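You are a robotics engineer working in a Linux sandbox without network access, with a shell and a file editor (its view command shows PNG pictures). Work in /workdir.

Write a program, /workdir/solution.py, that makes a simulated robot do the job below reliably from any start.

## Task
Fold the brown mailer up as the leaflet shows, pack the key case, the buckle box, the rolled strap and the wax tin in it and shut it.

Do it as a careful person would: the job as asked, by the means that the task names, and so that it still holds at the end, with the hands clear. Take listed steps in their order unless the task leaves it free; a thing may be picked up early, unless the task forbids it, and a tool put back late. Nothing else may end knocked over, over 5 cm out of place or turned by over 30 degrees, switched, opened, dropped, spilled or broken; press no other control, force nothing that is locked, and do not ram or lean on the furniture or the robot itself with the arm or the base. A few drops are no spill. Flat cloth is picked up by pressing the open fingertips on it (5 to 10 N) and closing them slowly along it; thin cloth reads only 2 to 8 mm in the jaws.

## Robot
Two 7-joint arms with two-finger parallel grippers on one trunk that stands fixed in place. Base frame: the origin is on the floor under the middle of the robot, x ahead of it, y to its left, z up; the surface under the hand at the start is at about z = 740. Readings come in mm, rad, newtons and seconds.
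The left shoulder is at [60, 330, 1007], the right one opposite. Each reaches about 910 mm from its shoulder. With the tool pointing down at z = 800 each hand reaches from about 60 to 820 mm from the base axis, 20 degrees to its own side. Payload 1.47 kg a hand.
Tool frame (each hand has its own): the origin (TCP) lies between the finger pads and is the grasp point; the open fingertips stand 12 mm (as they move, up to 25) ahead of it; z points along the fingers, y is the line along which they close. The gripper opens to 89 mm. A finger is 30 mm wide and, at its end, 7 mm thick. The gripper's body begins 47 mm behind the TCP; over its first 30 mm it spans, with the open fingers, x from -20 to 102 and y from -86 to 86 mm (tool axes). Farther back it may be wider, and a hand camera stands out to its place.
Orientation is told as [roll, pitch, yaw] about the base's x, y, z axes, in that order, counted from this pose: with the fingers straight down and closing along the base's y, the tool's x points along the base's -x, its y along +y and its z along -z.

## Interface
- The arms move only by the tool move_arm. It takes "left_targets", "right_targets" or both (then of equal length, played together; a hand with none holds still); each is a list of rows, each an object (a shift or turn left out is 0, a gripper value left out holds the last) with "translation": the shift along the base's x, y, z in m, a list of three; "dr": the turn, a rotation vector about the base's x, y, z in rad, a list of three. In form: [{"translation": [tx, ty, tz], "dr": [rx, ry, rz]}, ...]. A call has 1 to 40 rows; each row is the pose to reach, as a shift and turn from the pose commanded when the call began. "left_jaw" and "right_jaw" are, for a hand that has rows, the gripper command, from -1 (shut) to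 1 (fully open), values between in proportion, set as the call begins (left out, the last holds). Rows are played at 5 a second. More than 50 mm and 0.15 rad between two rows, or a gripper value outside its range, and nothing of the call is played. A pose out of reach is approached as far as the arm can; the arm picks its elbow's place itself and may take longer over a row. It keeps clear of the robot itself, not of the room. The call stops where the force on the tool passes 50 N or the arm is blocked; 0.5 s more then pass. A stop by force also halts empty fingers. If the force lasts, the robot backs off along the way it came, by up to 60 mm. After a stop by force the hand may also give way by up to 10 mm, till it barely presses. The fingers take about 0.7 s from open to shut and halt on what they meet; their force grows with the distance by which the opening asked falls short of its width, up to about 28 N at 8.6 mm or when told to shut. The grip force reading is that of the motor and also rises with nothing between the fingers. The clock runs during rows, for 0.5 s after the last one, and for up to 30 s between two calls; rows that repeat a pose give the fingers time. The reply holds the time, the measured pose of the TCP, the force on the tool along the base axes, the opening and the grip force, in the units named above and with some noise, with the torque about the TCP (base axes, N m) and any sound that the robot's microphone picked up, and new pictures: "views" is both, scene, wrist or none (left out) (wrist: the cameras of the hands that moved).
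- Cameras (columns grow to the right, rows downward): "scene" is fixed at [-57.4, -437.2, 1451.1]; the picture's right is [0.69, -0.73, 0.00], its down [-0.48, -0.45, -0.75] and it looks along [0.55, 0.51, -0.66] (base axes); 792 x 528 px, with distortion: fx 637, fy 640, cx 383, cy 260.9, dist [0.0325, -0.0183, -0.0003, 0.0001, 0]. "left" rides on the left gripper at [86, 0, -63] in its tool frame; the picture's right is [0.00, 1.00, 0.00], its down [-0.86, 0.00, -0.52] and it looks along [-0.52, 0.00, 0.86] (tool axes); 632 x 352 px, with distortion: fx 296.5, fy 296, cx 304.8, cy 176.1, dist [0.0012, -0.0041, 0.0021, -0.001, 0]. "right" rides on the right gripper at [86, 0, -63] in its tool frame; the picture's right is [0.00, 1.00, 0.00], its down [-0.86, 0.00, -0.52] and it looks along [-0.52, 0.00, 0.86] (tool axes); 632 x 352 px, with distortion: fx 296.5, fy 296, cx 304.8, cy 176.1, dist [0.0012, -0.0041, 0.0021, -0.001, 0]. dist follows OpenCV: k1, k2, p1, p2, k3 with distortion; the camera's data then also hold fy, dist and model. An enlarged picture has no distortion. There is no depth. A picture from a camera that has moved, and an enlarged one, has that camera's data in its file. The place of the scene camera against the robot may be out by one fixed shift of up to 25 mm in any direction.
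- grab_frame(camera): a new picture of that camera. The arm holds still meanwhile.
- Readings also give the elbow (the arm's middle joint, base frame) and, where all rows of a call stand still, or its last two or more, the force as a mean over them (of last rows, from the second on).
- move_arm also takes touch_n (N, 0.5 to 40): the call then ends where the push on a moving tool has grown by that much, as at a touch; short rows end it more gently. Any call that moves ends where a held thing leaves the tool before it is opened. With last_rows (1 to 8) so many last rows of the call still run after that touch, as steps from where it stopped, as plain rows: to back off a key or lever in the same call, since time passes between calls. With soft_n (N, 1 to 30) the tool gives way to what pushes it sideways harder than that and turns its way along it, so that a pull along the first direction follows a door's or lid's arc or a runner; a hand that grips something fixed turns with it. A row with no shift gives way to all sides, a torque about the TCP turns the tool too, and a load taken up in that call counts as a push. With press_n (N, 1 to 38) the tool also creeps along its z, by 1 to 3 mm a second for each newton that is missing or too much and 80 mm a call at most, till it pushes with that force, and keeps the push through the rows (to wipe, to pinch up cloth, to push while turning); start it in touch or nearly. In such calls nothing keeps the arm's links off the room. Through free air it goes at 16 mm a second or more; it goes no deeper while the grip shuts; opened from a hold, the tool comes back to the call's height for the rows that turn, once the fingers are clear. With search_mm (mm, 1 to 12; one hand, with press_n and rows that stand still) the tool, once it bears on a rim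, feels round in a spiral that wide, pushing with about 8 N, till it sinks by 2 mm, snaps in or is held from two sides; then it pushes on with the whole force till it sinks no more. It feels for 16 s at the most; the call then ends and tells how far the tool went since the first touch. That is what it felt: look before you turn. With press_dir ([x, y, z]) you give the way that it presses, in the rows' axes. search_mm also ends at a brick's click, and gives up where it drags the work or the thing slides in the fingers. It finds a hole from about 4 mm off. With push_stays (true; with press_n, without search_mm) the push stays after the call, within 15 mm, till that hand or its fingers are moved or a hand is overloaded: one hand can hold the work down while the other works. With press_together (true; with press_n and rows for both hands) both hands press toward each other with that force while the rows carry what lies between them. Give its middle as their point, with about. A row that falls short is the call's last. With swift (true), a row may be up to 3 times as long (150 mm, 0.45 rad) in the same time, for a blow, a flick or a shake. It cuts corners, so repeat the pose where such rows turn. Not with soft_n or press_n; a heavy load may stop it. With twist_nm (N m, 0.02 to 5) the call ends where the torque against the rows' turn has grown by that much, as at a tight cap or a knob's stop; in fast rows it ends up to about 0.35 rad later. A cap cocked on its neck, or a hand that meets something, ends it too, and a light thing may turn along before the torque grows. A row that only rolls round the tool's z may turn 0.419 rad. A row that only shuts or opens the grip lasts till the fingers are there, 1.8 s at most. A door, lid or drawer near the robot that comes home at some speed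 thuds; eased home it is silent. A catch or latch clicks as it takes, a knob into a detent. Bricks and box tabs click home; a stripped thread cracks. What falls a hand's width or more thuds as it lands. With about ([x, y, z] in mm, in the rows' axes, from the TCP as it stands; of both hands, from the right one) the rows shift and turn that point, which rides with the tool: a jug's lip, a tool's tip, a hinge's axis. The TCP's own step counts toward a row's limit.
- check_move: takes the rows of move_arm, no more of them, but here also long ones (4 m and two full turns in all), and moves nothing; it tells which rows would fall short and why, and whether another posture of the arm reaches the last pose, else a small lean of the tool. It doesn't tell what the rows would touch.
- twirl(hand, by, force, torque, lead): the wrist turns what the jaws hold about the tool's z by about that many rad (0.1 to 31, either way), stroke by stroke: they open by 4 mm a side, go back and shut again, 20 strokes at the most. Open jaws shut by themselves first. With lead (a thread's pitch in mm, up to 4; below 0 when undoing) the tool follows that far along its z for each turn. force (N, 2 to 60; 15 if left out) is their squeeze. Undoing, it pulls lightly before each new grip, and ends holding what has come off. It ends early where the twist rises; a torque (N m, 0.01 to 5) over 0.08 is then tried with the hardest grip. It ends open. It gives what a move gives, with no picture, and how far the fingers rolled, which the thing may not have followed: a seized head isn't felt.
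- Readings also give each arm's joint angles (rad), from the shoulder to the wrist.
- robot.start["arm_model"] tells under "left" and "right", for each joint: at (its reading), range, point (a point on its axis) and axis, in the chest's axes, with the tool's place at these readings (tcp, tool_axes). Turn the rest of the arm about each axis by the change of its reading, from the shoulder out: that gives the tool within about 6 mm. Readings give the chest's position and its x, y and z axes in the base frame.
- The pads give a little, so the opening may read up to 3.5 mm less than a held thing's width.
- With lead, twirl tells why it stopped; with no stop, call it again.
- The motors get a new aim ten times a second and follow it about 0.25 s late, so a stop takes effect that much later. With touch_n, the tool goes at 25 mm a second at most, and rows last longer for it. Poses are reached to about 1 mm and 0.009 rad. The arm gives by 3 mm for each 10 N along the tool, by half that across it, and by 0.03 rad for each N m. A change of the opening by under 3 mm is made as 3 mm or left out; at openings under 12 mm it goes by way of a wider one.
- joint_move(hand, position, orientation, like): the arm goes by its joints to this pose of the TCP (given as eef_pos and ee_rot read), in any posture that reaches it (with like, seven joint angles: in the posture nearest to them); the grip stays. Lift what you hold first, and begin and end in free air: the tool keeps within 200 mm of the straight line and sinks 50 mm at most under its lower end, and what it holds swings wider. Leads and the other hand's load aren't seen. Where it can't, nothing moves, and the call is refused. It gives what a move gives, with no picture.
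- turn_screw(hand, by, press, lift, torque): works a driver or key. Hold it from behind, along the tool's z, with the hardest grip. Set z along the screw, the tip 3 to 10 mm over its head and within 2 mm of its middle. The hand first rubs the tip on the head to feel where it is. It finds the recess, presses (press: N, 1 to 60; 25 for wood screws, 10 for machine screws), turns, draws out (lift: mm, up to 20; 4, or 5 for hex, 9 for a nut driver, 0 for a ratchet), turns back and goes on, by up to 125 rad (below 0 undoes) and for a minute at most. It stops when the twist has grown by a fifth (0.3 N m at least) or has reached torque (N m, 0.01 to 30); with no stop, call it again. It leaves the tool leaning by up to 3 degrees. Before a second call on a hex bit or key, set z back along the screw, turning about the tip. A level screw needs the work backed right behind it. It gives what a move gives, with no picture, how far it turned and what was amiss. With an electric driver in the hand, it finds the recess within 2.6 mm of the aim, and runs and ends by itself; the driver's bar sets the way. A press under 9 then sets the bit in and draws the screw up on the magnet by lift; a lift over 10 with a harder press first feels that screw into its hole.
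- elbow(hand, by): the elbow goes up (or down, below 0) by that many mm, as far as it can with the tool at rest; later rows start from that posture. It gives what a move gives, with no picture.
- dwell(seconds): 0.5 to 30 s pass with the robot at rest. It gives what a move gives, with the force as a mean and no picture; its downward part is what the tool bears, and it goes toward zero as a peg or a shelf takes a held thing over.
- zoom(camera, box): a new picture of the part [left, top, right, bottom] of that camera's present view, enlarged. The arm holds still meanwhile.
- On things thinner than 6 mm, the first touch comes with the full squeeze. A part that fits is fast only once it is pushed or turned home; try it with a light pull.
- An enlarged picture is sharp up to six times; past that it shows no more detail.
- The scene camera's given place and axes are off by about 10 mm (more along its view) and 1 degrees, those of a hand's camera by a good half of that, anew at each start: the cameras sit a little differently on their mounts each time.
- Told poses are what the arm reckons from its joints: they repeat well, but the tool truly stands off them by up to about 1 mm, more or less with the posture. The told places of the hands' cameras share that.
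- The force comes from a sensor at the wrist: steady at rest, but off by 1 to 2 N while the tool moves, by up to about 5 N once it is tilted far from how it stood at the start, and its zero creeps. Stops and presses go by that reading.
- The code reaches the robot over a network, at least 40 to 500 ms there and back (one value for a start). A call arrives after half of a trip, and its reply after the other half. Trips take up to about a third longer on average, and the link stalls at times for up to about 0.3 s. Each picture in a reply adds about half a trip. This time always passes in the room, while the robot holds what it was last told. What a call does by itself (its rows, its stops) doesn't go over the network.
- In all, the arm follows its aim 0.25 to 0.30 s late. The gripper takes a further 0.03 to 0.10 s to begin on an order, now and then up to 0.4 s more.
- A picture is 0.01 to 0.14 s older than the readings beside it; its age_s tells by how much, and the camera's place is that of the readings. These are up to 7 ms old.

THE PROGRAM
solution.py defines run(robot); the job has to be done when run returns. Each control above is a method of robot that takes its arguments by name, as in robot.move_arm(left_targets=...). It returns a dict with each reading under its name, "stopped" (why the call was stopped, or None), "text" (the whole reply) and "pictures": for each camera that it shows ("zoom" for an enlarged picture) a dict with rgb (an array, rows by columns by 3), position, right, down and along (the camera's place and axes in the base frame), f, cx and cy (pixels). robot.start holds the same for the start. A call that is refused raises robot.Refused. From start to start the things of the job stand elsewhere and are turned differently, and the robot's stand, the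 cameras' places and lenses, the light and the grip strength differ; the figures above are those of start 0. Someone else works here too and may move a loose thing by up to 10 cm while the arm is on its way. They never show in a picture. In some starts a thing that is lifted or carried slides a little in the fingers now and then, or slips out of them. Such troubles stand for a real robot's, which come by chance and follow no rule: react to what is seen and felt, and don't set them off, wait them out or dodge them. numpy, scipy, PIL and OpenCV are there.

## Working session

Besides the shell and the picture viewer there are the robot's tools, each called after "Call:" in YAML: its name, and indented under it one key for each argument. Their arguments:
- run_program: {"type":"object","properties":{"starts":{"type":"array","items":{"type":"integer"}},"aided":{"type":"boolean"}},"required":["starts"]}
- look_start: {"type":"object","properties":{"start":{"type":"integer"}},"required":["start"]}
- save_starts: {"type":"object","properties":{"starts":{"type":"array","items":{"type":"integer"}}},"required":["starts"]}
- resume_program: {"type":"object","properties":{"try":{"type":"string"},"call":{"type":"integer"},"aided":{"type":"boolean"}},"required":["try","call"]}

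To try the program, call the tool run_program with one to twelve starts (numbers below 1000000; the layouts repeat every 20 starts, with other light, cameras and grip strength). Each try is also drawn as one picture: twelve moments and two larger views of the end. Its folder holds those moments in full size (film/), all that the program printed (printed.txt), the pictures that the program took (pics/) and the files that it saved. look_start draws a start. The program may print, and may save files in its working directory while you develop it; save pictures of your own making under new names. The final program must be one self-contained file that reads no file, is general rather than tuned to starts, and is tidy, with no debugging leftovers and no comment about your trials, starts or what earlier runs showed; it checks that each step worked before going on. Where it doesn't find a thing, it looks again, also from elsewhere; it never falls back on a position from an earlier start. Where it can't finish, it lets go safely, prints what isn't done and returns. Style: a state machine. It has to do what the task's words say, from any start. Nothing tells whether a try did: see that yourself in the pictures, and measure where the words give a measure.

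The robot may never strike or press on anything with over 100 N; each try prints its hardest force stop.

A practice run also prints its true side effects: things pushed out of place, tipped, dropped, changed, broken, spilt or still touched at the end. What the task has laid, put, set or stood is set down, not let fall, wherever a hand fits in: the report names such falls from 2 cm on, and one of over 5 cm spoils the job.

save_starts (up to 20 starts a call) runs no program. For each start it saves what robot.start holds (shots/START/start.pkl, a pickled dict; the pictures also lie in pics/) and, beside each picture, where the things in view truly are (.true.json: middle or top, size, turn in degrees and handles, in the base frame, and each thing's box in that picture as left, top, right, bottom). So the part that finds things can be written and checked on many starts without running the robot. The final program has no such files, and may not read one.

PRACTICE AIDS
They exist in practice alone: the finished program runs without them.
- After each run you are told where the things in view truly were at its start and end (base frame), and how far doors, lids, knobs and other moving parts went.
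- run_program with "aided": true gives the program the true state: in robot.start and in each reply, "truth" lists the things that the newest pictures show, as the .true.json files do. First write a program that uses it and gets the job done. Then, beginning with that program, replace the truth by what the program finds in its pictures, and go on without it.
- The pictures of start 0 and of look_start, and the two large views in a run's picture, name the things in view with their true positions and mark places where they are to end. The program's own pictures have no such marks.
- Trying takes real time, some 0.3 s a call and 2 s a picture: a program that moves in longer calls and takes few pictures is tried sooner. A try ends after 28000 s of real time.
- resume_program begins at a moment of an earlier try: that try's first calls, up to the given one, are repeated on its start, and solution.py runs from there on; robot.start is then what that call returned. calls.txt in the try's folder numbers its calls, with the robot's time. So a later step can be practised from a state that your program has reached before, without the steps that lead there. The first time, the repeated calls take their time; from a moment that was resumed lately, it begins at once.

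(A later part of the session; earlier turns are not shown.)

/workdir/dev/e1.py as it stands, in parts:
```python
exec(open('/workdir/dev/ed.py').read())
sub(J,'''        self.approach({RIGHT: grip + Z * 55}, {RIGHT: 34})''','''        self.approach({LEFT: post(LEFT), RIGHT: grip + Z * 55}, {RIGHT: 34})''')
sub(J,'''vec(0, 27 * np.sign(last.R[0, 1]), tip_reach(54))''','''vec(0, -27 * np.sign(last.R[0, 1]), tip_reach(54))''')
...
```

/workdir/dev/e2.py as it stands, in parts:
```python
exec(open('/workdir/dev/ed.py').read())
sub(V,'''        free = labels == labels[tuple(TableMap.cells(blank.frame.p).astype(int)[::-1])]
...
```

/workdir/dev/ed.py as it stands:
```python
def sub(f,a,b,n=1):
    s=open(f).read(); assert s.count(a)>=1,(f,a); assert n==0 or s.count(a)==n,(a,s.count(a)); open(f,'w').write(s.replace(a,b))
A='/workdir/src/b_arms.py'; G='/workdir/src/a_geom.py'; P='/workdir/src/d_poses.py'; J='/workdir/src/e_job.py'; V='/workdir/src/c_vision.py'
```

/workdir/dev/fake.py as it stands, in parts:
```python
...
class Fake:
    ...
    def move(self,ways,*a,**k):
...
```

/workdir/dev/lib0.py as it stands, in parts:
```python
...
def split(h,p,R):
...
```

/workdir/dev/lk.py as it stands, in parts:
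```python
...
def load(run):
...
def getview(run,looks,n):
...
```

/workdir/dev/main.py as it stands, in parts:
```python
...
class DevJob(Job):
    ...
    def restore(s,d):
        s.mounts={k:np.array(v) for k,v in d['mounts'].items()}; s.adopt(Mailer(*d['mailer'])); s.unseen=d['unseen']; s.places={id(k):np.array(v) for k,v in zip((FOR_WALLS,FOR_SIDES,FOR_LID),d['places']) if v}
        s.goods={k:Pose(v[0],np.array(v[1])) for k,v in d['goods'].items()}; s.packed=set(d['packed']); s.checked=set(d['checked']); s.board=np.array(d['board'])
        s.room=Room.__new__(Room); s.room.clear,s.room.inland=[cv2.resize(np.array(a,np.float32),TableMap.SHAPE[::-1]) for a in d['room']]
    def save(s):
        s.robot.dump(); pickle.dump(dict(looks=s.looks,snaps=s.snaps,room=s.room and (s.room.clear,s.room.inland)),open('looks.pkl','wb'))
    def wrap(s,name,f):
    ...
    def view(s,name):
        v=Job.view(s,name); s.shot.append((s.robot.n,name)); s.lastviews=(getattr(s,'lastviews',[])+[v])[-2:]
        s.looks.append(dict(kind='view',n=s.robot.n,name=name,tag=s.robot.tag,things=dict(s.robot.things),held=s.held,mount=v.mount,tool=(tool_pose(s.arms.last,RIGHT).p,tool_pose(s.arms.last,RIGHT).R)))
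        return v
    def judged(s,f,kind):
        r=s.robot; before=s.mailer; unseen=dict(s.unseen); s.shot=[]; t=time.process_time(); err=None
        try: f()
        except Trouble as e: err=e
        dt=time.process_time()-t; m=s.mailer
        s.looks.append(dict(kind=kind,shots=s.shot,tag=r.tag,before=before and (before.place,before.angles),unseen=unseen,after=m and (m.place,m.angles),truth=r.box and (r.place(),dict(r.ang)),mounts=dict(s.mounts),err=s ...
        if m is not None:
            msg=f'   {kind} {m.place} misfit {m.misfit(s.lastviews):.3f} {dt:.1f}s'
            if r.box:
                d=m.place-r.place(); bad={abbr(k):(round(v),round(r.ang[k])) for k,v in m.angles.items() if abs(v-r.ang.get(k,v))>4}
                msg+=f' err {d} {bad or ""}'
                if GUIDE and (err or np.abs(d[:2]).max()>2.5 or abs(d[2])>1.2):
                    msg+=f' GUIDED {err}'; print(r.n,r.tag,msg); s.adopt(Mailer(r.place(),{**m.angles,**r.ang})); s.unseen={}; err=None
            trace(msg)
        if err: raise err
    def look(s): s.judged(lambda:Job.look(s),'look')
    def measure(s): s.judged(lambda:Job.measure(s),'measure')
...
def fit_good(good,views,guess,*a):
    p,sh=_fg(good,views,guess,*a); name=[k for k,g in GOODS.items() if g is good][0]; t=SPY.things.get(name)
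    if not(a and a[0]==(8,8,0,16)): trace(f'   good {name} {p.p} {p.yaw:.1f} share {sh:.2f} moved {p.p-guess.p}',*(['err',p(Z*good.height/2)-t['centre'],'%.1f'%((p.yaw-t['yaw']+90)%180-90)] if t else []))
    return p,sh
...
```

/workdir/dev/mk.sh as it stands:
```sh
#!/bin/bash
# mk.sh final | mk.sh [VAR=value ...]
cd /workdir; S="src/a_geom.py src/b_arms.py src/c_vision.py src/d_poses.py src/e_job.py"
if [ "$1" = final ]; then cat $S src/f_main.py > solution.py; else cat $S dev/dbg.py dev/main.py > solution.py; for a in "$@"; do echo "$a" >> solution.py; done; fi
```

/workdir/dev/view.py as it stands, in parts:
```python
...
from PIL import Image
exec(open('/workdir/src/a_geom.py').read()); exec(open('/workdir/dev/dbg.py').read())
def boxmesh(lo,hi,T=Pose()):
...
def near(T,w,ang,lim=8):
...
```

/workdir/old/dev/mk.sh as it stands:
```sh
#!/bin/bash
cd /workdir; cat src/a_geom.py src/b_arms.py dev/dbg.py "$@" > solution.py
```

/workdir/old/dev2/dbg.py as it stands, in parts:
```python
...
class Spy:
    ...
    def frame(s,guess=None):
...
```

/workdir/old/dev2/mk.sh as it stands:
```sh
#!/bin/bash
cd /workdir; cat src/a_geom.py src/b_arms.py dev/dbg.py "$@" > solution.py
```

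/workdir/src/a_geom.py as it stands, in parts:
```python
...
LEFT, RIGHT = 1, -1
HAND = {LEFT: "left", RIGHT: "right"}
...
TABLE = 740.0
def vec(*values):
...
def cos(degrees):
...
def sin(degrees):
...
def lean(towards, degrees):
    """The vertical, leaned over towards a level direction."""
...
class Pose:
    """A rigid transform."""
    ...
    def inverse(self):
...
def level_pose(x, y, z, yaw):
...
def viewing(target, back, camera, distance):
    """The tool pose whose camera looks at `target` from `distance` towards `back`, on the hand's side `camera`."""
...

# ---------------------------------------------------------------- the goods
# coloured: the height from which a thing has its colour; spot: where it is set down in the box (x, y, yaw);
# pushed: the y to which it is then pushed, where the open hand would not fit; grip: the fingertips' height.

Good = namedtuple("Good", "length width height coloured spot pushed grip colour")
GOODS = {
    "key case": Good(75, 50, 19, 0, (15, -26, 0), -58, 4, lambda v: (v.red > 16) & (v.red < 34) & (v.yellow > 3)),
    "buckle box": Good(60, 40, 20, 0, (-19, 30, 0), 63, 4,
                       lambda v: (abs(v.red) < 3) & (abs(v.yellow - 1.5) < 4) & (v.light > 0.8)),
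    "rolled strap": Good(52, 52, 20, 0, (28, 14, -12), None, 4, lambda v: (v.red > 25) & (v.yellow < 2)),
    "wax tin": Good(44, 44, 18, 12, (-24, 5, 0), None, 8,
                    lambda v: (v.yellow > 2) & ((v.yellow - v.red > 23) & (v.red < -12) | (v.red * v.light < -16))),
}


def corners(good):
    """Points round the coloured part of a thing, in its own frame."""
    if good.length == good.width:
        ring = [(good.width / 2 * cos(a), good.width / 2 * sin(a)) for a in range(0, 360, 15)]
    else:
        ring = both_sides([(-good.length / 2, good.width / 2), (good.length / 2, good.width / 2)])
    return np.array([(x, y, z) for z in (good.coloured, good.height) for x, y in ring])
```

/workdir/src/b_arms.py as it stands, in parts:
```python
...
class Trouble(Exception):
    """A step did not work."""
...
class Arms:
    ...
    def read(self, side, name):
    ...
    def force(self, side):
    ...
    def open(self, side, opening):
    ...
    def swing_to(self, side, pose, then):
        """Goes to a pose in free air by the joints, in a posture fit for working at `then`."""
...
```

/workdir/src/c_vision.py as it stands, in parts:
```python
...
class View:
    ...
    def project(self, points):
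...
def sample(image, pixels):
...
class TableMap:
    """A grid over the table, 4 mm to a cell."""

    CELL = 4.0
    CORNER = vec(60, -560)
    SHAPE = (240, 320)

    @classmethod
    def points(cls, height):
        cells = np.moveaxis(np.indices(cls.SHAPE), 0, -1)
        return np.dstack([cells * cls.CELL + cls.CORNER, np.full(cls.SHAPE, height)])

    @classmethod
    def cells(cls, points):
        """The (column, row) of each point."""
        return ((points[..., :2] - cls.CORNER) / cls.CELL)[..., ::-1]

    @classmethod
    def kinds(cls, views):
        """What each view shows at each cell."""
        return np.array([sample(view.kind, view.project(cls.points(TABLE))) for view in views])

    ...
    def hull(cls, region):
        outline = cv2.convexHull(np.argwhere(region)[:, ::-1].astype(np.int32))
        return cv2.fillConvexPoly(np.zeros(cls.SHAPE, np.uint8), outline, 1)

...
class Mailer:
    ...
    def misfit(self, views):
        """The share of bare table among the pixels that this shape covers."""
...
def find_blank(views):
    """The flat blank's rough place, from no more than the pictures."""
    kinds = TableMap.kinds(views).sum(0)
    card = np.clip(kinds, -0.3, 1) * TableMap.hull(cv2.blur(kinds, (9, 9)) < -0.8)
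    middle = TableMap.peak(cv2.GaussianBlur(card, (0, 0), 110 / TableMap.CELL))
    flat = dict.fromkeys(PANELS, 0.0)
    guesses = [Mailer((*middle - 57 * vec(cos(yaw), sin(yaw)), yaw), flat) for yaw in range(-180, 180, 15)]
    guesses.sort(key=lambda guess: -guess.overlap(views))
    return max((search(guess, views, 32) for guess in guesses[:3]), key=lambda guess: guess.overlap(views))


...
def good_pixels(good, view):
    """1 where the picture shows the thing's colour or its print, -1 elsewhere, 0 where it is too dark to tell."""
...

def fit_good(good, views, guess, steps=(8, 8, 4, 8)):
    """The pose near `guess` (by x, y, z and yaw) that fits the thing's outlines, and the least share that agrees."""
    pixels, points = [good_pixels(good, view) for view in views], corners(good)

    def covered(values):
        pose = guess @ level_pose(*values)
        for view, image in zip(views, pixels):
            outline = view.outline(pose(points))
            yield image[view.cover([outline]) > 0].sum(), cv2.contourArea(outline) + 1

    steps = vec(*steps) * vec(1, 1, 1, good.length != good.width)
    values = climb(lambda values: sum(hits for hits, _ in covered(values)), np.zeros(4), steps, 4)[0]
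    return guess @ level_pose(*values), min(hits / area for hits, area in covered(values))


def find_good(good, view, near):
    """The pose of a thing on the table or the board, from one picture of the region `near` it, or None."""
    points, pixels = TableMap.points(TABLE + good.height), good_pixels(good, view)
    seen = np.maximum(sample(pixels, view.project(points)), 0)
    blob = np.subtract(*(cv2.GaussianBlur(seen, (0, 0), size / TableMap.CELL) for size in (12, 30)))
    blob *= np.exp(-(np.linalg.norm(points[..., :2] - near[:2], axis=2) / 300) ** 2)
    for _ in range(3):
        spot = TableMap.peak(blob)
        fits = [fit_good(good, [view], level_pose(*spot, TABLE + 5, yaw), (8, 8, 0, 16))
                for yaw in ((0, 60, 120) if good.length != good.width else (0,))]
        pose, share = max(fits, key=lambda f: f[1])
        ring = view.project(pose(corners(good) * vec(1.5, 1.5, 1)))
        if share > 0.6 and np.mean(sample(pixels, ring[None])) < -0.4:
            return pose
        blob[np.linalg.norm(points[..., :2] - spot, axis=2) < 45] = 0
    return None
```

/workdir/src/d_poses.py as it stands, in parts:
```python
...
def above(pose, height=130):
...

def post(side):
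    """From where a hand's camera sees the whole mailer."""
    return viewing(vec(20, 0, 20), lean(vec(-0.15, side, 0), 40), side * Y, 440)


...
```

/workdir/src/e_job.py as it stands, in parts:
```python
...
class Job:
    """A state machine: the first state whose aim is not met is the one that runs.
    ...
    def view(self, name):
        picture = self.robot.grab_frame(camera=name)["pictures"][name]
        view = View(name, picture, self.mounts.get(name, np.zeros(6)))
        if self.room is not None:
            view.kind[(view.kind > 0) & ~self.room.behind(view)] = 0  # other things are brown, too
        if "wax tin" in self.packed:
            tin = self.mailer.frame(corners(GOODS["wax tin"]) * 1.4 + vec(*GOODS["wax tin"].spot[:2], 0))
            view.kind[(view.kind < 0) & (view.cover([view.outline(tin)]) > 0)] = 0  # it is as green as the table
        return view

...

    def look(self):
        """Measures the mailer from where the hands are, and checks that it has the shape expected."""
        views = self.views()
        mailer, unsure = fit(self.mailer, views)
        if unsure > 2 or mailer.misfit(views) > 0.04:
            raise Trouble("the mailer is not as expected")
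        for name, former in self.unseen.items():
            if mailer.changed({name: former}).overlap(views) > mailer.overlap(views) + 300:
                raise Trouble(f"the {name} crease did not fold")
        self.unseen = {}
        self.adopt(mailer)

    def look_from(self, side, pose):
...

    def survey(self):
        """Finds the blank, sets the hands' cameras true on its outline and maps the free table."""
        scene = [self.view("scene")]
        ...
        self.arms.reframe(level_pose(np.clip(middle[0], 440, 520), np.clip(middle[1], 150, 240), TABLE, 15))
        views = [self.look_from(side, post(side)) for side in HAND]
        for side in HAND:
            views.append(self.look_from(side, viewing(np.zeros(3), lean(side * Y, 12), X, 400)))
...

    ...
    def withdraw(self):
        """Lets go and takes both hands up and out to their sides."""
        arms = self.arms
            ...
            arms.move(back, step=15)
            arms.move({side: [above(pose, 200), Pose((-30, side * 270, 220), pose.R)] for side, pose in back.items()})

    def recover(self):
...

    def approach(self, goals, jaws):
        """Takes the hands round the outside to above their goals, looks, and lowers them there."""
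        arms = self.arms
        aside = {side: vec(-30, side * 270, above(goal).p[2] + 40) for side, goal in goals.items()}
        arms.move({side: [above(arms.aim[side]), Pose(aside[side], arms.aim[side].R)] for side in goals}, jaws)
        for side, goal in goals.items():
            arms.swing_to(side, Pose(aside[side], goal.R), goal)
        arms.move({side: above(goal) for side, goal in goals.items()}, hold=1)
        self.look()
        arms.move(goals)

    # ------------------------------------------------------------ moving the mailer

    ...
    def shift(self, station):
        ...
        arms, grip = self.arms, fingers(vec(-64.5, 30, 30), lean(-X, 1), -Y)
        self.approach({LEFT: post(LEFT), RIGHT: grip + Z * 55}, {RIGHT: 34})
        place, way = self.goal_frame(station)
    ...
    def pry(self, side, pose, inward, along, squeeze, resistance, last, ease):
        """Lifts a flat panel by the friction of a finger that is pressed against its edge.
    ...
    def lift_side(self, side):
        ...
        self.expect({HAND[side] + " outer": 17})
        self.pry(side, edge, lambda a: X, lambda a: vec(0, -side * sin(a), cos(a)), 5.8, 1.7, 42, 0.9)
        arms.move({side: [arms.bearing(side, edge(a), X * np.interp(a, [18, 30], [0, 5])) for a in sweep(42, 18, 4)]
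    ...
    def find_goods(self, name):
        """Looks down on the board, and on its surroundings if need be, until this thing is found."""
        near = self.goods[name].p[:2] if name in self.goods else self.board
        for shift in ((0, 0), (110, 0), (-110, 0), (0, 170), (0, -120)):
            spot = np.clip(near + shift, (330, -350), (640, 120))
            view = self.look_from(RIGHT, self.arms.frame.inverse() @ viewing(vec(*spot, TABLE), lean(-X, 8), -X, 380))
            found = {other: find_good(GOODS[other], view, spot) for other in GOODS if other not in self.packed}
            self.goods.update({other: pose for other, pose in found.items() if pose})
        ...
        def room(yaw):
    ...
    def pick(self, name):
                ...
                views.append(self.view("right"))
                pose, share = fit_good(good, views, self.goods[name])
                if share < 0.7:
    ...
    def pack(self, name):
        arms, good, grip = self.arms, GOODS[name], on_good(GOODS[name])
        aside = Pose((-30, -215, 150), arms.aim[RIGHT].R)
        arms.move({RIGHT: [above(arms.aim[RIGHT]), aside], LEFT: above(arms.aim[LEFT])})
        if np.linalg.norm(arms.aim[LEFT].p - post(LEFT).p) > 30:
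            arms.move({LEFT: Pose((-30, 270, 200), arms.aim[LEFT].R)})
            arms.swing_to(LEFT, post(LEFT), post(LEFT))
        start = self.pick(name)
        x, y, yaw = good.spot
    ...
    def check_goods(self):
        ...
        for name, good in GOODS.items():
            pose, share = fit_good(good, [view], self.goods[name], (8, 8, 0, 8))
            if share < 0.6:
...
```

```bash
cd /workdir && python3 - <<'EOF'
from PIL import Image
ims=[Image.open(f'/workdir/shots/{s}/pics/000_right.png').convert('RGB').resize((395,220)) for s in range(20)]
W=Image.new('RGB',(395*4,220*5))
for i,im in enumerate(ims): W.paste(im,(395*(i%4),220*(i//4)))
W.save('/workdir/pics/v.png')
EOF
```

```text
(no output)
```

View /workdir/pics/v.png

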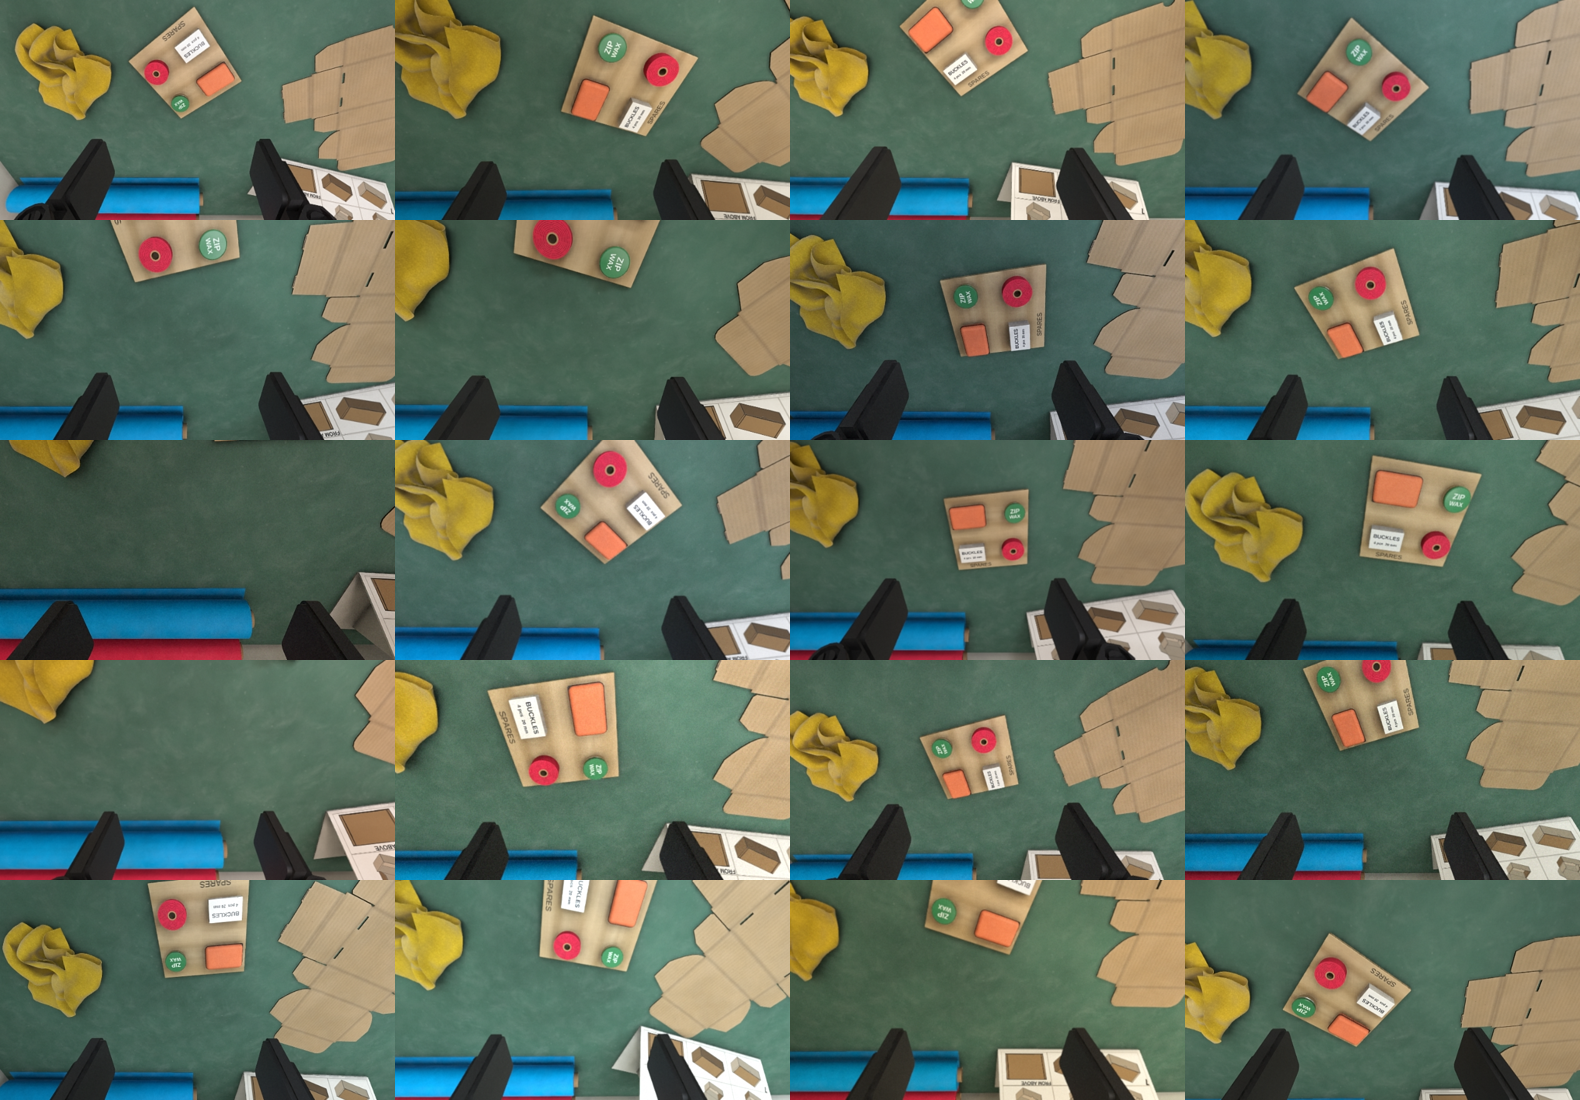

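```bash
cd /workdir && cat > dev/e3.py <<'EOF'
exec(open('/workdir/dev/ed.py').read())
s=open(G).read(); i=s.index('# ---------------------------------------------------------------- the goods')
open(G,'w').write(s[:i]+'''# ---------------------------------------------------------------- the goods
# radius: of the corners; rims: (height, inset) of the lower and upper rim of the coloured part; spot: where it is set
# down in the box (x, y, yaw); pushed: the y to which it is then pushed, where the open hand would not fit;
# grip: the fingertips' height.

BOARD = TABLE + 9
Good = namedtuple("Good", "length width radius rims spot pushed grip colour")
GOODS = {
    "key case": Good(75, 50, 8, ((12, 0), (19, 4)), (15, -26, 0), -58, 4,
                     lambda v: (v.red > 16) & (v.red < 34) & (v.yellow > 3)),
    "buckle box": Good(60, 40, 2, ((4, 0), (20, 0)), (-19, 30, 0), 63, 4,
                       lambda v: (abs(v.red) < 3) & (abs(v.yellow - 1.5) < 4) & (v.light > 0.8)),
    "rolled strap": Good(52, 52, 26, ((1, 0), (20, 0)), (28, 14, -12), None, 4,
                         lambda v: (v.red > 25) & (v.yellow < 2)),
    "wax tin": Good(44, 44, 22, ((11, 1), (18, 1)), (-24, 5, 0), None, 8,
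                    lambda v: (v.yellow > 2) & ((v.yellow - v.red > 23) & (v.red < -12) | (v.red * v.light < -16))),
}


def rims(good):
    """Points round the coloured part of a thing, in its own frame."""
    ring = np.array([(cos(a), sin(a), 0) for a in np.arange(7.5, 360, 15)])
    centres = np.sign(ring) * (vec(good.length, good.width, 0) / 2 - good.radius)
    return np.vstack([centres + ring * (good.radius - inset) + Z * height for height, inset in good.rims])
''')
for f in (V,J): sub(f,'corners(good)' if f==V else 'corners(GOODS[','rims(good)' if f==V else 'rims(GOODS[',0)
sub(V,'''    @classmethod
    def peak(''','''    @classmethod
    def table(cls, views):
        """The cells between those that the views show as table."""
        return cls.hull(cv2.blur(cls.kinds(views).sum(0), (9, 9)) < -0.8)

    @classmethod
    def peak(''')
sub(V,'''        outline = cv2.convexHull(np.argwhere(region)[:, ::-1].astype(np.int32))
''','''        if not region.any():
            raise Trouble("the table is not to be seen")
        outline = cv2.convexHull(np.argwhere(region)[:, ::-1].astype(np.int32))
''')
sub(V,'''    kinds = TableMap.kinds(views).sum(0)
    card = np.clip(kinds, -0.3, 1) * TableMap.hull(cv2.blur(kinds, (9, 9)) < -0.8)
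''','''    card = np.clip(TableMap.kinds(views).sum(0), -0.3, 1) * TableMap.table(views)
''')
sub(V,'''TableMap.points(TABLE + good.height), good_pixels(good, view)
    seen = np.maximum(sample(pixels, view.project(points)), 0)
''','''TableMap.points(BOARD + 15), good_pixels(good, view)
    seen = np.maximum(sample(pixels, view.project(points)), 0) * TableMap.table([view])
''')
sub(V,'''level_pose(*spot, TABLE + 5, yaw)''','''level_pose(*spot, BOARD - 2, yaw)''')
sub(V,'''        if share > 0.6 and np.mean(sample(pixels, ring[None])) < -0.4:
''','''        if share > 0.6 and np.mean(sample(pixels, ring[None])) < -0.4 and np.linalg.norm(pose.p[:2] - spot) < 30:
''')
sub(V,'''def find_good(good, view, near):''','''def place_good(good, views, guess):
    """The same for a thing that lies on the table or on the board, whichever fits."""
    pose = fit_good(good, views, guess)[0]
    level = min(TABLE, BOARD, key=lambda z: abs(z - 1 - pose.p[2]))
    return fit_good(good, views, pose + Z * (level - pose.p[2]), (4, 4, 0, 4))


def find_good(good, view, near):''')
# job
sub(J,'''    def look(self):
        """Measures the mailer from where the hands are, and checks that it has the shape expected."""
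        views = self.views()
''','''    def look(self, views):
        """Measures the mailer, and checks that it has the shape expected."""
''')
sub(J,'''        views = [self.look_from(side, post(side)) for side in HAND]
        mailer = max((search''','''        views = self.overview()
        mailer = max((search''')
sub(J,'''    def survey(self):''','''    def step_aside(self, *sides):
        """Takes hands up and out to their sides, unless they are high up there already."""
        aims = {side: aim for side, aim in self.arms.aim.items() if side in sides and min(aim.p[2], 2 * side * aim.p[1]) < 260}
        if aims:
            self.arms.move({side: [above(aim), aside(side, aim)] for side, aim in aims.items()})

    def overview(self):
        """What the hands see from their posts."""
        self.step_aside(*HAND)
        return [self.look_from(side, post(side)) for side in HAND]

    def survey(self):''')
sub(J,'''        """Lets go and takes both hands up and out to their sides."""''','''        """Lets go and draws both hands back and up."""''')
sub(J,'''            arms.move({side: [above(pose, 200), Pose((-30, side * 270, 220), pose.R)] for side, pose in back.items()})
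''','''            arms.move({side: above(pose, 180) for side, pose in back.items()})
''')
s=open(J).read(); i=s.index('    def approach(self'); j=s.index('    # ------------------------------------------------------------ moving the mailer')
open(J,'w').write(s[:i]+'''    def approach(self, goals, jaws):
        """Looks from afar, takes the hands round the outside to above their goals, looks again and lowers them."""
        arms, views = self.arms, self.overview()
        self.look(views)
        for side, goal in goals.items():
            arms.swing_to(side, aside(side, goal), goal)
        arms.move({side: above(goal) for side, goal in goals.items()}, jaws, hold=1)
        self.look(views + self.views())
        arms.move(goals)

'''+s[j:])
sub(J,'''self.approach({LEFT: post(LEFT), RIGHT: grip + Z * 55}''','''self.approach({RIGHT: grip + Z * 55}''')
sub(P,'''def post(side):''','''def aside(side, pose):
    """Where a hand that is turned like `pose` is well clear of the mailer."""
    return Pose((-30, side * 270, above(pose).p[2] + 40), pose.R)


def post(side):''')
sub(J,'''        aside = Pose((-30, -215, 150), arms.aim[RIGHT].R)
        arms.move({RIGHT: [above(arms.aim[RIGHT]), aside], LEFT: above(arms.aim[LEFT])})
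        if np.linalg.norm(arms.aim[LEFT].p - post(LEFT).p) > 30:
            arms.move({LEFT: Pose((-30, 270, 200), arms.aim[LEFT].R)})
            arms.swing_to(LEFT, post(LEFT), post(LEFT))
''','''        self.step_aside(*HAND)
        arms.swing_to(LEFT, post(LEFT), post(LEFT))
''')
sub(J,'''        self.look()
''','''        self.look(self.views())
''',0)
sub(J,'''        near = self.goods[name].p[:2] if name in self.goods else self.board
        for shift in ((0, 0), (110, 0), (-110, 0), (0, 170), (0, -120)):
            spot = np.clip(near + shift, (330, -350), (640, 120))
            view = self.look_from(RIGHT, self.arms.frame.inverse() @ viewing(vec(*spot, TABLE), lean(-X, 8), -X, 380))
''','''        near = self.goods.pop(name).p[:2] if name in self.goods else self.board
        self.arms.open(RIGHT, 89)
        for shift in ((0, 0), (110, 0), (-110, 0), (0, 170), (0, -120)):
            spot = np.clip(near + shift, (310, -350), (640, 120))
            pose = viewing(vec(*spot, TABLE) + X * 30, lean(-X, 8), -X, 380)
            view = self.look_from(RIGHT, self.arms.frame.inverse() @ pose)
''')
sub(J,'''pose, share = fit_good(good, views, self.goods[name])''','''pose, share = place_good(good, views, self.goods[name])''')
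sub(J,'''        self.pry(side, edge, lambda a: X, lambda a: vec(0, -side * sin(a), cos(a)), 5.8, 1.7, 42, 0.9)''',
'''        squeeze = np.clip(0.23 * arms.force(-side)[2], 5.8, 7.5)
        self.pry(side, edge, lambda a: X, lambda a: vec(0, -side * sin(a), cos(a)), squeeze, 1.7, 42, 0.9)''')
D='/workdir/dev/dbg.py'
sub(D,"def look(s): s.judged(lambda:Job.look(s),'look')","def look(s,views): s.judged(lambda:Job.look(s,views),'look',views)")
sub(D,"def judged(s,f,kind):","def judged(s,f,kind,views=None):")
sub(D,"s.shot=[]; t=time","s.shot=[(v.n,v.name) for v in views or []]; t=time")
sub(D,"v=Job.view(s,name); ","v=Job.view(s,name); v.n=s.robot.n; ")
sub(D,"m.misfit(s.lastviews)","m.misfit(views or s.lastviews)")
sub(D,"good.height/2","good.rims[1][0]/2")
sub(D,"s.room.clear,s.room.inland=[","s.room.clear,s.room.inland,s.room.free=[")
sub(D,"(s.room.clear,s.room.inland))","(s.room.clear,s.room.inland,s.room.free*1.0))")
EOF
python3 dev/e3.py; cat dev/res.py; grep -n 'corners\|\.height\|coloured' dev/fake.py dev/view.py dev/v6.py | cut -c1-200
```

```text
# res.py RUN 'state name' [k-th] -> prints call number, appends RESUME to solution.py
import sys,pickle,glob,cv2,numpy as np
run=sorted(glob.glob('/workdir/runs/%s*'%sys.argv[1]))[-1]; D=pickle.load(open(run+'/looks.pkl','rb'))
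d=[s for s in D['snaps'] if sys.argv[2] in s['tag']][int(sys.argv[3]) if len(sys.argv)>3 else 0]
d['room']=[np.round(cv2.resize(a,(80,60),interpolation=cv2.INTER_AREA)).astype(int).tolist() for a in D['room']]
open('/workdir/solution.py','a').write('RESUME=%r\n'%d); print(run.split('/')[-1],'call',d['n'],d['tag'])
dev/fake.py:61:                im[v.cover([cv2.convexHull(v.project(T(corners(g))).astype(np.float32))[:,0]])>0]=COL[k]Traceback (most recent call last):
  File "/workdir/dev/e3.py", line 135, in <module>
    sub(D,"def look(s): s.judged(lambda:Job.look(s),'look')","def look(s,views): s.judged(lambda:Job.look(s,views),'look',views)")
    ~~~^^^^^^^^^^^^^^^^^^^^^^^^^^^^^^^^^^^^^^^^^^^^^^^^^^^^^^^^^^^^^^^^^^^^^^^^^^^^^^^^^^^^^^^^^^^^^^^^^^^^^^^^^^^^^^^^^^^^^^^^^^^
  File "<string>", line 2, in sub
AssertionError: ('/workdir/dev/dbg.py', "def look(s): s.judged(lambda:Job.look(s),'look')")
```

```bash
cd /workdir && cat > dev/e4.py <<'EOF'
exec(open('/workdir/dev/ed.py').read())
D='/workdir/dev/main.py'
sub(D,"def look(s): s.judged(lambda:Job.look(s),'look')","def look(s,views): s.judged(lambda:Job.look(s,views),'look',views)")
sub(D,"def judged(s,f,kind):","def judged(s,f,kind,views=None):")
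sub(D,"s.shot=[]; t=time","s.shot=[(v.n,v.name) for v in views or []]; t=time")
sub(D,"v=Job.view(s,name); ","v=Job.view(s,name); v.n=s.robot.n; ")
sub(D,"m.misfit(s.lastviews)","m.misfit(views or s.lastviews)")
sub(D,"good.height/2","good.rims[1][0]/2")
sub(D,"s.room.clear,s.room.inland=[","s.room.clear,s.room.inland,s.room.free=[")
sub(D,"(s.room.clear,s.room.inland))","(s.room.clear,s.room.inland,s.room.free*1.0))")
sub('/workdir/dev/fake.py','corners(g)','rims(g)')
EOF
python3 dev/e4.py; cat dev/fake.py; cat > dev/t44.py <<'EOF'
exec(open('/workdir/dev/lk.py').read())
class Trouble(Exception): pass
for r in sorted(glob.glob('/workdir/runs/%s*'%sys.argv[1])):
    run,looks=load(r.split('/')[-1])
    for k,g in GOODS.items():
        L=[l for l in looks if l['kind']=='view' and l['name']=='right' and k in l['tag'] and not l['held']]
        if len(L)<2: continue
        t=L[-1]['things'][k]; P=level_pose(*t['centre'],t['yaw'])-Z*g.rims[1][0]/2; V=[getview(run,looks,l['n'])[1] for l in L[-2:]]; s=''
        for views in (V[:1],V):
            f=fit_good(g,views,P@level_pose(3,-3,-2,5))[0]; p,sh=place_good(g,views,P@level_pose(3,-3,-2,5)); s+=f' | free z {f.p[2]-P.p[2]:.1f} {p.p-P.p} {(p.yaw-P.yaw+90)%180-90:.0f} {sh:.2f}'
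        print(r[-7:],k,s)
EOF
OMP_NUM_THREADS=1 python3 dev/t44.py 057; OMP_NUM_THREADS=1 python3 dev/v6.py
```

```text
import sys,pickle,json,glob,os
G={}; exec(open('/workdir/solution.py').read(),G); globals().update({k:v for k,v in G.items() if k[:2]!='__'})
COL={'key case':(220,125,85),'buckle box':(220,220,215),'rolled strap':(205,55,78),'wax tin':(55,140,85)}
class Fake:
    class Refused(Exception): pass
    def __init__(s,n):
        s.start=pickle.load(open(f'/workdir/shots/{n}/start.pkl','rb')); D={}
        for f in glob.glob(f'/workdir/shots/{n}/pics/*.true.json'):
            for t in json.load(open(f))['things']: D[t['name']]=t
        s.D=D; s.r=dict(s.start); s.pic=s.r.pop('pictures'); b=D['brown mailer']; s.blank=Mailer((*b['centre'][:2],b['yaw']+90),dict.fromkeys(PANELS,0.))
        s.goods={k:level_pose(*D[k]['centre'][:2],749,D[k]['yaw']) if k in D else level_pose(420+90*i,-300,749,0) for i,k in enumerate(GOODS)}
        s.m={h:ArmModel(s.start,h) for h in HAND}; s.q={h:np.array(s.r[HAND[h]+'_joint angles']) for h in HAND}
        s.cmd={h:tool_pose(s.r,h) for h in HAND}; s.trace=[]; s.snaps=[]
    def reply(s,text=''):
        for h in HAND:
            n=HAND[h]; s.r[n+'_eef_pos']=s.cmd[h].p.tolist(); s.r[n+'_ee_rot']=Rotation.from_matrix(s.cmd[h].R@TOOL_DOWN).as_euler('xyz').tolist(); s.r[n+'_joint angles']=s.q[h].tolist()
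        s.r['text']=text; return dict(s.r)
    def ik(s,h,goal):
        m=s.m[h]; q=s.q[h]
        for i in range(25):
            t,J=m.forward(q); e=np.append((goal.p-t.p)/300,Rotation.from_matrix(goal.R@t.R.T).as_rotvec())
            if np.linalg.norm(e)<1e-3: break
            d=J.T@np.linalg.solve(J@J.T+1e-3*np.eye(6),e); q=np.clip(q+d*min(1,.2/np.abs(d).max()),m.range[:,0],m.range[:,1])
        s.q[h]=q; return 300*np.linalg.norm(e)
    def move_arm(s,**k):
        text=''; P={h:[s.cmd[h]] for h in HAND}; spy=G['SPY']; j=spy.job
        for h in HAND:
            rows=k.get(HAND[h]+'_targets')
            if not rows: continue
            assert len(rows)<=40; p0=s.cmd[h]; prev=p0; n=len(rows)
            if HAND[h]+'_jaw' in k:
                w=(k[HAND[h]+'_jaw']+1)*44.5
                if w==0: w=GOODS[spy.tag[9:]].width if spy.tag[:4]=='pack' else 9.5 if spy.tag[:4]=='roll' and HAND[h] in spy.tag and s.cmd[h].p[2]<810 else 3 if spy.tag[:8] in('place it','fold the') and 'ears' not in spy.tag else 0
                s.r[HAND[h]+'_gripper_width']=w
            for i,r in enumerate(rows):
                g=Pose(p0.p+1000*np.array(r['translation']),Rotation.from_rotvec(r['dr']).as_matrix()@p0.R)
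                assert np.linalg.norm(g.p-prev.p)<=50 and Rotation.from_matrix(g.R@prev.R.T).magnitude()<=.15,(i,g.p-prev.p,Rotation.from_matrix(g.R@prev.R.T).magnitude()); prev=g
                P[h].append(g); e=s.ik(h,g); s.trace.append((h,s.q[h].copy(),spy.tag,g))
                if e>3 and not text: text=f"{HAND[h]} arm out of reach row {i} by {e:.0f} q={np.round(s.q[h],2).tolist()}"
            s.cmd[h]=prev
        s.r['t']+=n*.2+.7
        F=j.arms.frame.inverse()
        for i in range(1,n+1): s.snaps.append((spy.n,spy.tag,i,dict(j.mailer.angles) if j.mailer else {},dict(j.unseen),[(F@P[h][min(i,len(P[h])-1)],s.r[HAND[h]+'_gripper_width']) for h in HAND]))
        return s.reply(text)
    def joint_move(s,hand,position,orientation,like):
        h=LEFT if hand=='left' else RIGHT; q0=s.q[h]; s.q[h]=np.array(like); s.cmd[h]=Pose(position,Rotation.from_euler('xyz',orientation).as_matrix()@TOOL_DOWN); e=s.ik(h,s.cmd[h]); s.r['t']+=1.5+np.abs(q0-s.q[h]).max()
        s.trace.append((h,s.q[h].copy(),G['SPY'].tag,s.cmd[h]))
        return s.reply(f'{hand} arm out of reach {e:.0f}' if e>3 else '')
    def dwell(s,seconds): s.r['t']+=seconds; return s.reply()
    def grab_frame(s,camera):
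        p=dict(s.pic[camera]); j=G['SPY'].job; s.r['t']+=.3
        if camera!='scene':
            T=s.cmd[LEFT if camera=='left' else RIGHT]; A=T.R@turn(Y,-31.2)
            p.update(position=T(vec(86,0,-63)),right=A[:,1],down=-A[:,0],along=A[:,2])
            v=View(camera,p); im=np.zeros_like(p['rgb']); im[:]=(66,94,78)
            if 'spares board' in s.D:
                b=s.D['spares board']; im[v.cover([v.project(level_pose(*b['centre'][:2],749,b['yaw'])([(90,95,0),(-90,95,0),(-90,-95,0),(90,-95,0)]))])>0]=(185,156,114)
            im[(j.mailer or s.blank).cover(v)>0]=(170,143,107)
            for k,g in GOODS.items():
                T=j.goods[k] if k in j.packed else s.cmd[RIGHT]@on_good(g).inverse() if j.held==k else s.goods[k]
                im[v.cover([cv2.convexHull(v.project(T(rims(g))).astype(np.float32))[:,0]])>0]=COL[k]
            p['rgb']=im
        return dict(pictures={camera:p})
def patch():
    def bearing(self,side,pose,force): p=Pose(pose.p,pose.R); p.force=force; return p
    Arms.bearing=bearing; mv=Arms.move
    def move(self,ways,*a,**k):
        self.ff=getattr(self,'ff',{})
        for h,w in ways.items(): self.ff[h]=-getattr(w[-1] if isinstance(w,list) else w,'force',np.zeros(3))
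        mv(self,ways,*a,**k)
    Arms.move=move; Arms.force=lambda self,h:self.ff.get(h,np.zeros(3))
    Arms.press=lambda self,h,pose,force:self.move({h:[pose+Z*12,pose+Z*3,pose]},hold=12)
if __name__=='__main__':
    d='/workdir/fake/'+sys.argv[1]; os.makedirs(d,exist_ok=True); os.chdir(d); open('trace.txt','w'); patch()
    f=Fake(int(sys.argv[1])); G['run'](f)
    pickle.dump([(n,t,i,a,u,[((T.p,T.R),w) for T,w in H]) for n,t,i,a,u,H in f.snaps],open('snaps.pkl','wb'))
    for h in HAND:
        Q=np.array([q for k,q,*_ in f.trace if k==h]); print(HAND[h],'min',np.round(Q.min(0),1).tolist(),'max',np.round(Q.max(0),1).tolist())
start21 key case  | free z 4.8 [0.4  0.45 0.5 ] -1 1.02 | free z 0.5 [-0.51  0.91  0.5 ] 1 0.96
start21 buckle box  | free z 1.2 [0.91 0.44 0.  ] 0 1.02 | free z 0.8 [0.68 0.53 0.  ] 0 0.99
start21 rolled strap  | free z -3.0 [ 1.04 -1.05  0.  ] 5 0.97 | free z 0.0 [ 0.92 -0.51  0.  ] 5 0.97
start21 wax tin  | free z 1.8 [1.42 0.4  0.  ] 5 0.96 | free z -2.0 [1.18 0.46 0.  ] 5 0.94
start24 key case  | free z 0.2 [-1.22 -0.09  0.5 ] 1 1.01 | free z 1.8 [-0.8  -0.04  0.5 ] 0 0.99
start24 buckle box  | free z -3.5 [-4.59 -1.32  0.  ] -1 0.93 | free z -4.0 [-4.62 -1.37  0.  ] -1 0.83
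start24 rolled strap  | free z -2.0 [-0.41  0.39  0.  ] 5 0.99 | free z -1.5 [-0.49  0.63  0.  ] 5 0.97
start24 wax tin  | free z -0.8 [ 0.77 -0.03  0.  ] 5 0.99 | free z -2.8 [0.14 0.31 0.  ] 5 0.98
start35 key case  | free z -2.5 [ 0.08 -0.74  0.5 ] 0 1.00 | free z -2.8 [-0.12 -0.07  0.5 ] -0 1.00
start35 buckle box  | free z -3.5 [-0.02 -0.56  0.  ] 0 1.00 | free z -1.0 [ 0.26 -0.5   0.  ] 0 0.99
start35 rolled strap  | free z -2.2 [-0.08  0.24  0.  ] 5 0.98 | free z 0.5 [-0.31  0.14  0.  ] 5 0.98
start35 wax tin  | free z 0.5 [-0.31  0.14  0.  ] 5 0.98 | free z -9.0 [ 4.87 -3.09 -9.  ] 5 1.02
start39 key case  | free z 1.8 [1.37 0.01 0.5 ] 1 1.02 | free z 1.0 [1.01 0.28 0.5 ] -0 0.99
start39 buckle box  | free z 0.0 [-2.08  2.8   0.  ] -1 0.46 | free z 0.0 [-2.08  2.8   0.  ] -1 0.00
0 [ 2. -2. -0.] ['9/2', '6/0', '6/0', '9/0'] 2.5
1 [-4.  0. -0.] ['6/0', '5/0', '4/0', '5/0'] 2.6
2 [ 1. -5.  0.] ['6/-2', '3/2', '5/0', '-'] 2.5
3 [-8.  2.  1.] ['2/-2', '5/2', '4/0', '2/0'] 2.3
4 [ 1.  2. -0.] ['-', '-', '3/-0', '4/-0'] 3.1
5 [10.  2.  0.] ['-', '-', '5/0', '3/0'] 3.0
6 [-2.  2.  0.] ['11/-1', '8/1', '8/-0', '8/-0'] 2.6
7 [  6. -11.   0.] ['3/-1', '6/-1', '8/-0', '5/-0'] 2.3
8 [-2. -0. -0.] ['-', '-', '-', '-'] 3.0
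9 [1. 2. 1.] ['6/-1', '8/-1', '6/-0', '6/-0'] 2.8
10 [ 5. -5.  0.] ['6/0', '8/-2', '7/0', '6/0'] 3.3
11 [-2. -2.  0.] ['4/0', '4/1', '6/-0', '6/-0'] 2.4
12 [-5.  2.  1.] ['-', '-', '-', '-'] 3.0
13 [ 1. -7. -0.] ['3/1', '6/-1', '8/-0', '7/-0'] 2.5
14 [-7. -2.  0.] ['5/0', '2/2', '4/-0', '3/-0'] 2.7
15 [ 6.  5. -0.] ['5/-0', '5/0', '4/-0', '5/-0'] 2.9
16 [ 2. -1.  0.] ['8/-2', '7/0', '7/0', '8/0'] 2.4
17 [ -6. -14.   0.] ['8/0', '7/-1', '7/0', '8/0'] 2.7
18 [ 1.  3. -0.] ['4/2', '-', '-', '4/-0'] 2.5
19 [-3.  3.  1.] ['6/3', '3/2', '4/-0', '9/-0'] 2.5
```

```bash
cd /workdir && cat > dev/e5.py <<'EOF'
exec(open('/workdir/dev/ed.py').read())
s=open(V).read(); i=s.index('def place_good'); 
open(V,'w').write(s[:i]+'''def round_about(good, pose, view, image):
    """What an image of the view shows on the ground just round a thing."""
    return sample(image, view.project(pose(rims(good) * vec(1.4, 1.4, 0)))[None])


def place_good(good, views, guess):
    """The same for a thing that lies on the board or on the bare table."""
    pose = fit_good(good, views, guess, (8, 8, 0, 8))[0]
    level = TABLE if np.mean(round_about(good, pose, views[0], views[0].kind)) < -0.4 else BOARD
    return fit_good(good, views, pose + Z * (level - pose.p[2]), (4, 4, 0, 4))


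def find_good(good, view, near):
    """The pose of a thing on the table or the board, from one picture of the region `near` it, or None."""
    points, pixels = TableMap.points(BOARD + 15), good_pixels(good, view)
    seen = np.maximum(sample(pixels, view.project(points)), 0) * TableMap.table([view])
    blob = np.subtract(*(cv2.GaussianBlur(seen, (0, 0), size / TableMap.CELL) for size in (12, 30)))
    blob *= np.exp(-(np.linalg.norm(points[..., :2] - near[:2], axis=2) / 300) ** 2)
    for _ in range(3):
        spot = TableMap.peak(blob)
        fits = [place_good(good, [view], level_pose(*spot, BOARD, yaw))
                for yaw in ((0, 60, 120) if good.length != good.width else (0,))]
        pose, share = max(fits, key=lambda f: f[1])
        alone = np.mean(round_about(good, pose + Z * 15, view, pixels)) < -0.4
        if share > 0.6 and alone and np.linalg.norm(pose.p[:2] - spot) < 30:
            return pose
        blob[np.linalg.norm(points[..., :2] - spot, axis=2) < 45] = 0
    return None
''')
sub('/workdir/dev/main.py',"if not(a and a[0]==(8,8,0,16)): trace","if a and a[0] in((4,0,4,0),(8,8,0,4)) or a and a[0]==(4,4,0,4) and views[0].camera.p[2]<1050: trace")
sub(J,"self.goods[name], (8, 8, 0, 8))","self.goods[name], (8, 8, 0, 4))")
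sub(V,"def fit_good(good, views, guess, steps=(8, 8, 4, 8)):","def fit_good(good, views, guess, steps):")
sub('/workdir/dev/t44.py',"P@level_pose(3,-3,-2,5))[0]","P@level_pose(3,-3,-2,5),(8,8,4,8))[0]")
EOF
python3 dev/e5.py; OMP_NUM_THREADS=1 python3 dev/t44.py 057 | sed 's/free z [-0-9.]*//g'; OMP_NUM_THREADS=1 python3 dev/v6.py
```

```text
start21 key case  |  [-0.    0.85  0.5 ] 0 1.02 |  [-1.62  0.88  0.5 ] 0 0.96
start21 buckle box  |  [0.84 0.12 0.  ] 0 1.01 |  [0.54 0.77 0.  ] 0 0.99
start21 rolled strap  |  [ 1.04 -1.05  0.  ] 5 0.97 |  [ 0.92 -0.51  0.  ] 5 0.97
start21 wax tin  |  [1.42 0.4  0.  ] 5 0.96 |  [1.18 0.46 0.  ] 5 0.94
start24 key case  |  [-0.75 -0.42  0.5 ] 0 1.02 |  [-0.8   0.16  0.5 ] 0 0.99
start24 buckle box  |  [-3.57 -1.31  0.  ] -0 0.92 |  [-5.09 -1.39  0.  ] 0 0.84
start24 rolled strap  |  [-0.41  0.39  0.  ] 5 0.99 |  [-0.49  0.63  0.  ] 5 0.97
start24 wax tin  |  [ 0.77 -0.03  0.  ] 5 0.99 |  [0.14 0.31 0.  ] 5 0.98
start35 key case  |  [-0.34 -1.08  0.5 ] -1 1.01 |  [ 0.42 -0.32  0.5 ] -1 0.99
start35 buckle box  |  [ 0.21 -0.33  0.  ] -0 1.00 |  [ 0.23 -0.56  0.  ] 0 0.99
start35 rolled strap  |  [ 0.12 -0.22  0.  ] 5 0.99 |  [-0.31  0.14  0.  ] 5 0.98
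start35 wax tin  |  [-0.31  0.14  0.  ] 5 0.98 |  [-0.67 -0.28  0.  ] 5 0.97
start39 key case  |  [0.92 0.04 0.5 ] 0 1.02 |  [0.98 0.37 0.5 ] 1 0.99
start39 buckle box  |  [-3.11  3.04  0.  ] -2 0.46 |  [-3.11  3.04  0.  ] -2 0.00
0 [ 2. -2. -0.] ['10/1', '6/0', '7/0', '12/0'] 2.3
1 [-4.  0. -0.] ['6/1', '5/4', '5/0', '5/0'] 2.6
2 [ 1. -5.  0.] ['6/1', '4/0', '5/0', '-'] 2.2
3 [-8.  2.  1.] ['2/0', '4/2', '2/0', '2/0'] 2.4
4 [ 1.  2. -0.] ['-', '-', '3/-0', '3/-0'] 2.2
5 [10.  2.  0.] ['-', '-', '5/0', '3/0'] 2.1
6 [-2.  2.  0.] ['12/-0', '9/1', '8/-0', '9/-0'] 1.7
7 [  6. -11.   0.] ['1/0', '5/0', '8/-0', '5/-0'] 1.5
8 [-2. -0. -0.] ['-', '-', '-', '-'] 2.0
9 [1. 2. 1.] ['6/-0', '8/0', '6/-0', '6/-0'] 1.8
10 [ 5. -5.  0.] ['6/0', '9/0', '10/0', '8/0'] 1.8
11 [-2. -2.  0.] ['3/-1', '3/-0', '4/-0', '5/-0'] 1.5
12 [-5.  2.  1.] ['-', '-', '-', '-'] 2.1
13 [ 1. -7. -0.] ['3/0', '5/0', '7/-0', '6/-0'] 1.7
14 [-7. -2.  0.] ['7/0', '3/1', '4/-0', '4/-0'] 2.1
15 [ 6.  5. -0.] ['4/-2', '5/-2', '5/-0', '4/-0'] 2.1
16 [ 2. -1.  0.] ['7/-2', '7/0', '6/0', '7/0'] 1.6
17 [ -6. -14.   0.] ['8/-0', '8/-0', '6/0', '9/0'] 1.8
18 [ 1.  3. -0.] ['4/1', '-', '-', '4/-0'] 2.1
19 [-3.  3.  1.] ['2/3', '3/-0', '3/-0', '7/-0'] 1.8
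```

```bash
cd /workdir && dev/mk.sh GIVEUP=6 && (OMP_NUM_THREADS=1 timeout 400 python3 dev/fake.py 1 2>&1 | tail -8) & cd /workdir; sleep 1; (OMP_NUM_THREADS=1 timeout 400 python3 dev/fake.py 4 2>&1 | tail -8); wait; grep -c . fake/1/trace.txt; grep '==\|!!\|SHORT\|reach' fake/1/trace.txt | cut -c1-160
```

```text
end check the box call 496 t 997 shorts []
left min [-0.9, -0.8, -0.5, 0.9, -0.7, -0.0, -1.8] max [0.7, 0.9, 1.3, 3.1, 1.7, 1.5, 2.2]
right min [-0.1, -0.1, -1.2, 0.8, -0.6, -0.4, -3.0] max [1.9, 1.2, 0.5, 2.5, 1.4, 1.8, 2.6]
end check the box call 501 t 998 shorts []
left min [-0.9, -0.9, -0.5, 1.3, -0.7, -0.1, -1.8] max [0.7, 0.8, 1.3, 3.1, 1.7, 1.5, 2.1]
right min [-0.1, -0.8, -1.3, 0.4, -0.8, -0.4, -3.1] max [1.9, 1.2, 0.4, 3.1, 1.4, 2.2, 2.6]
136
== survey the table at call 0 t0
== place the blank at call 23 t40
== raise the back wall at call 39 t74
== raise the front wall at call 73 t161
== place it for the sides at call 108 t248
== fold the left ears in at call 125 t271
== fold the right ears in at call 149 t327
== lift the left side at call 173 t384
== lift the right side at call 199 t430
== roll the left side in at call 225 t478
== tip the lid back at call 262 t553
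== roll the right side in at call 279 t584
== place it for packing at call 310 t645
== pack the key case at call 327 t668
== pack the buckle box at call 355 t720
== pack the rolled strap at call 379 t763
== pack the wax tin at call 399 t794
== check the goods at call 419 t826
== fold the wings in at call 421 t830
== fold the tuck at call 454 t902
== shut the lid at call 469 t937
== check the box at call 485 t980
```

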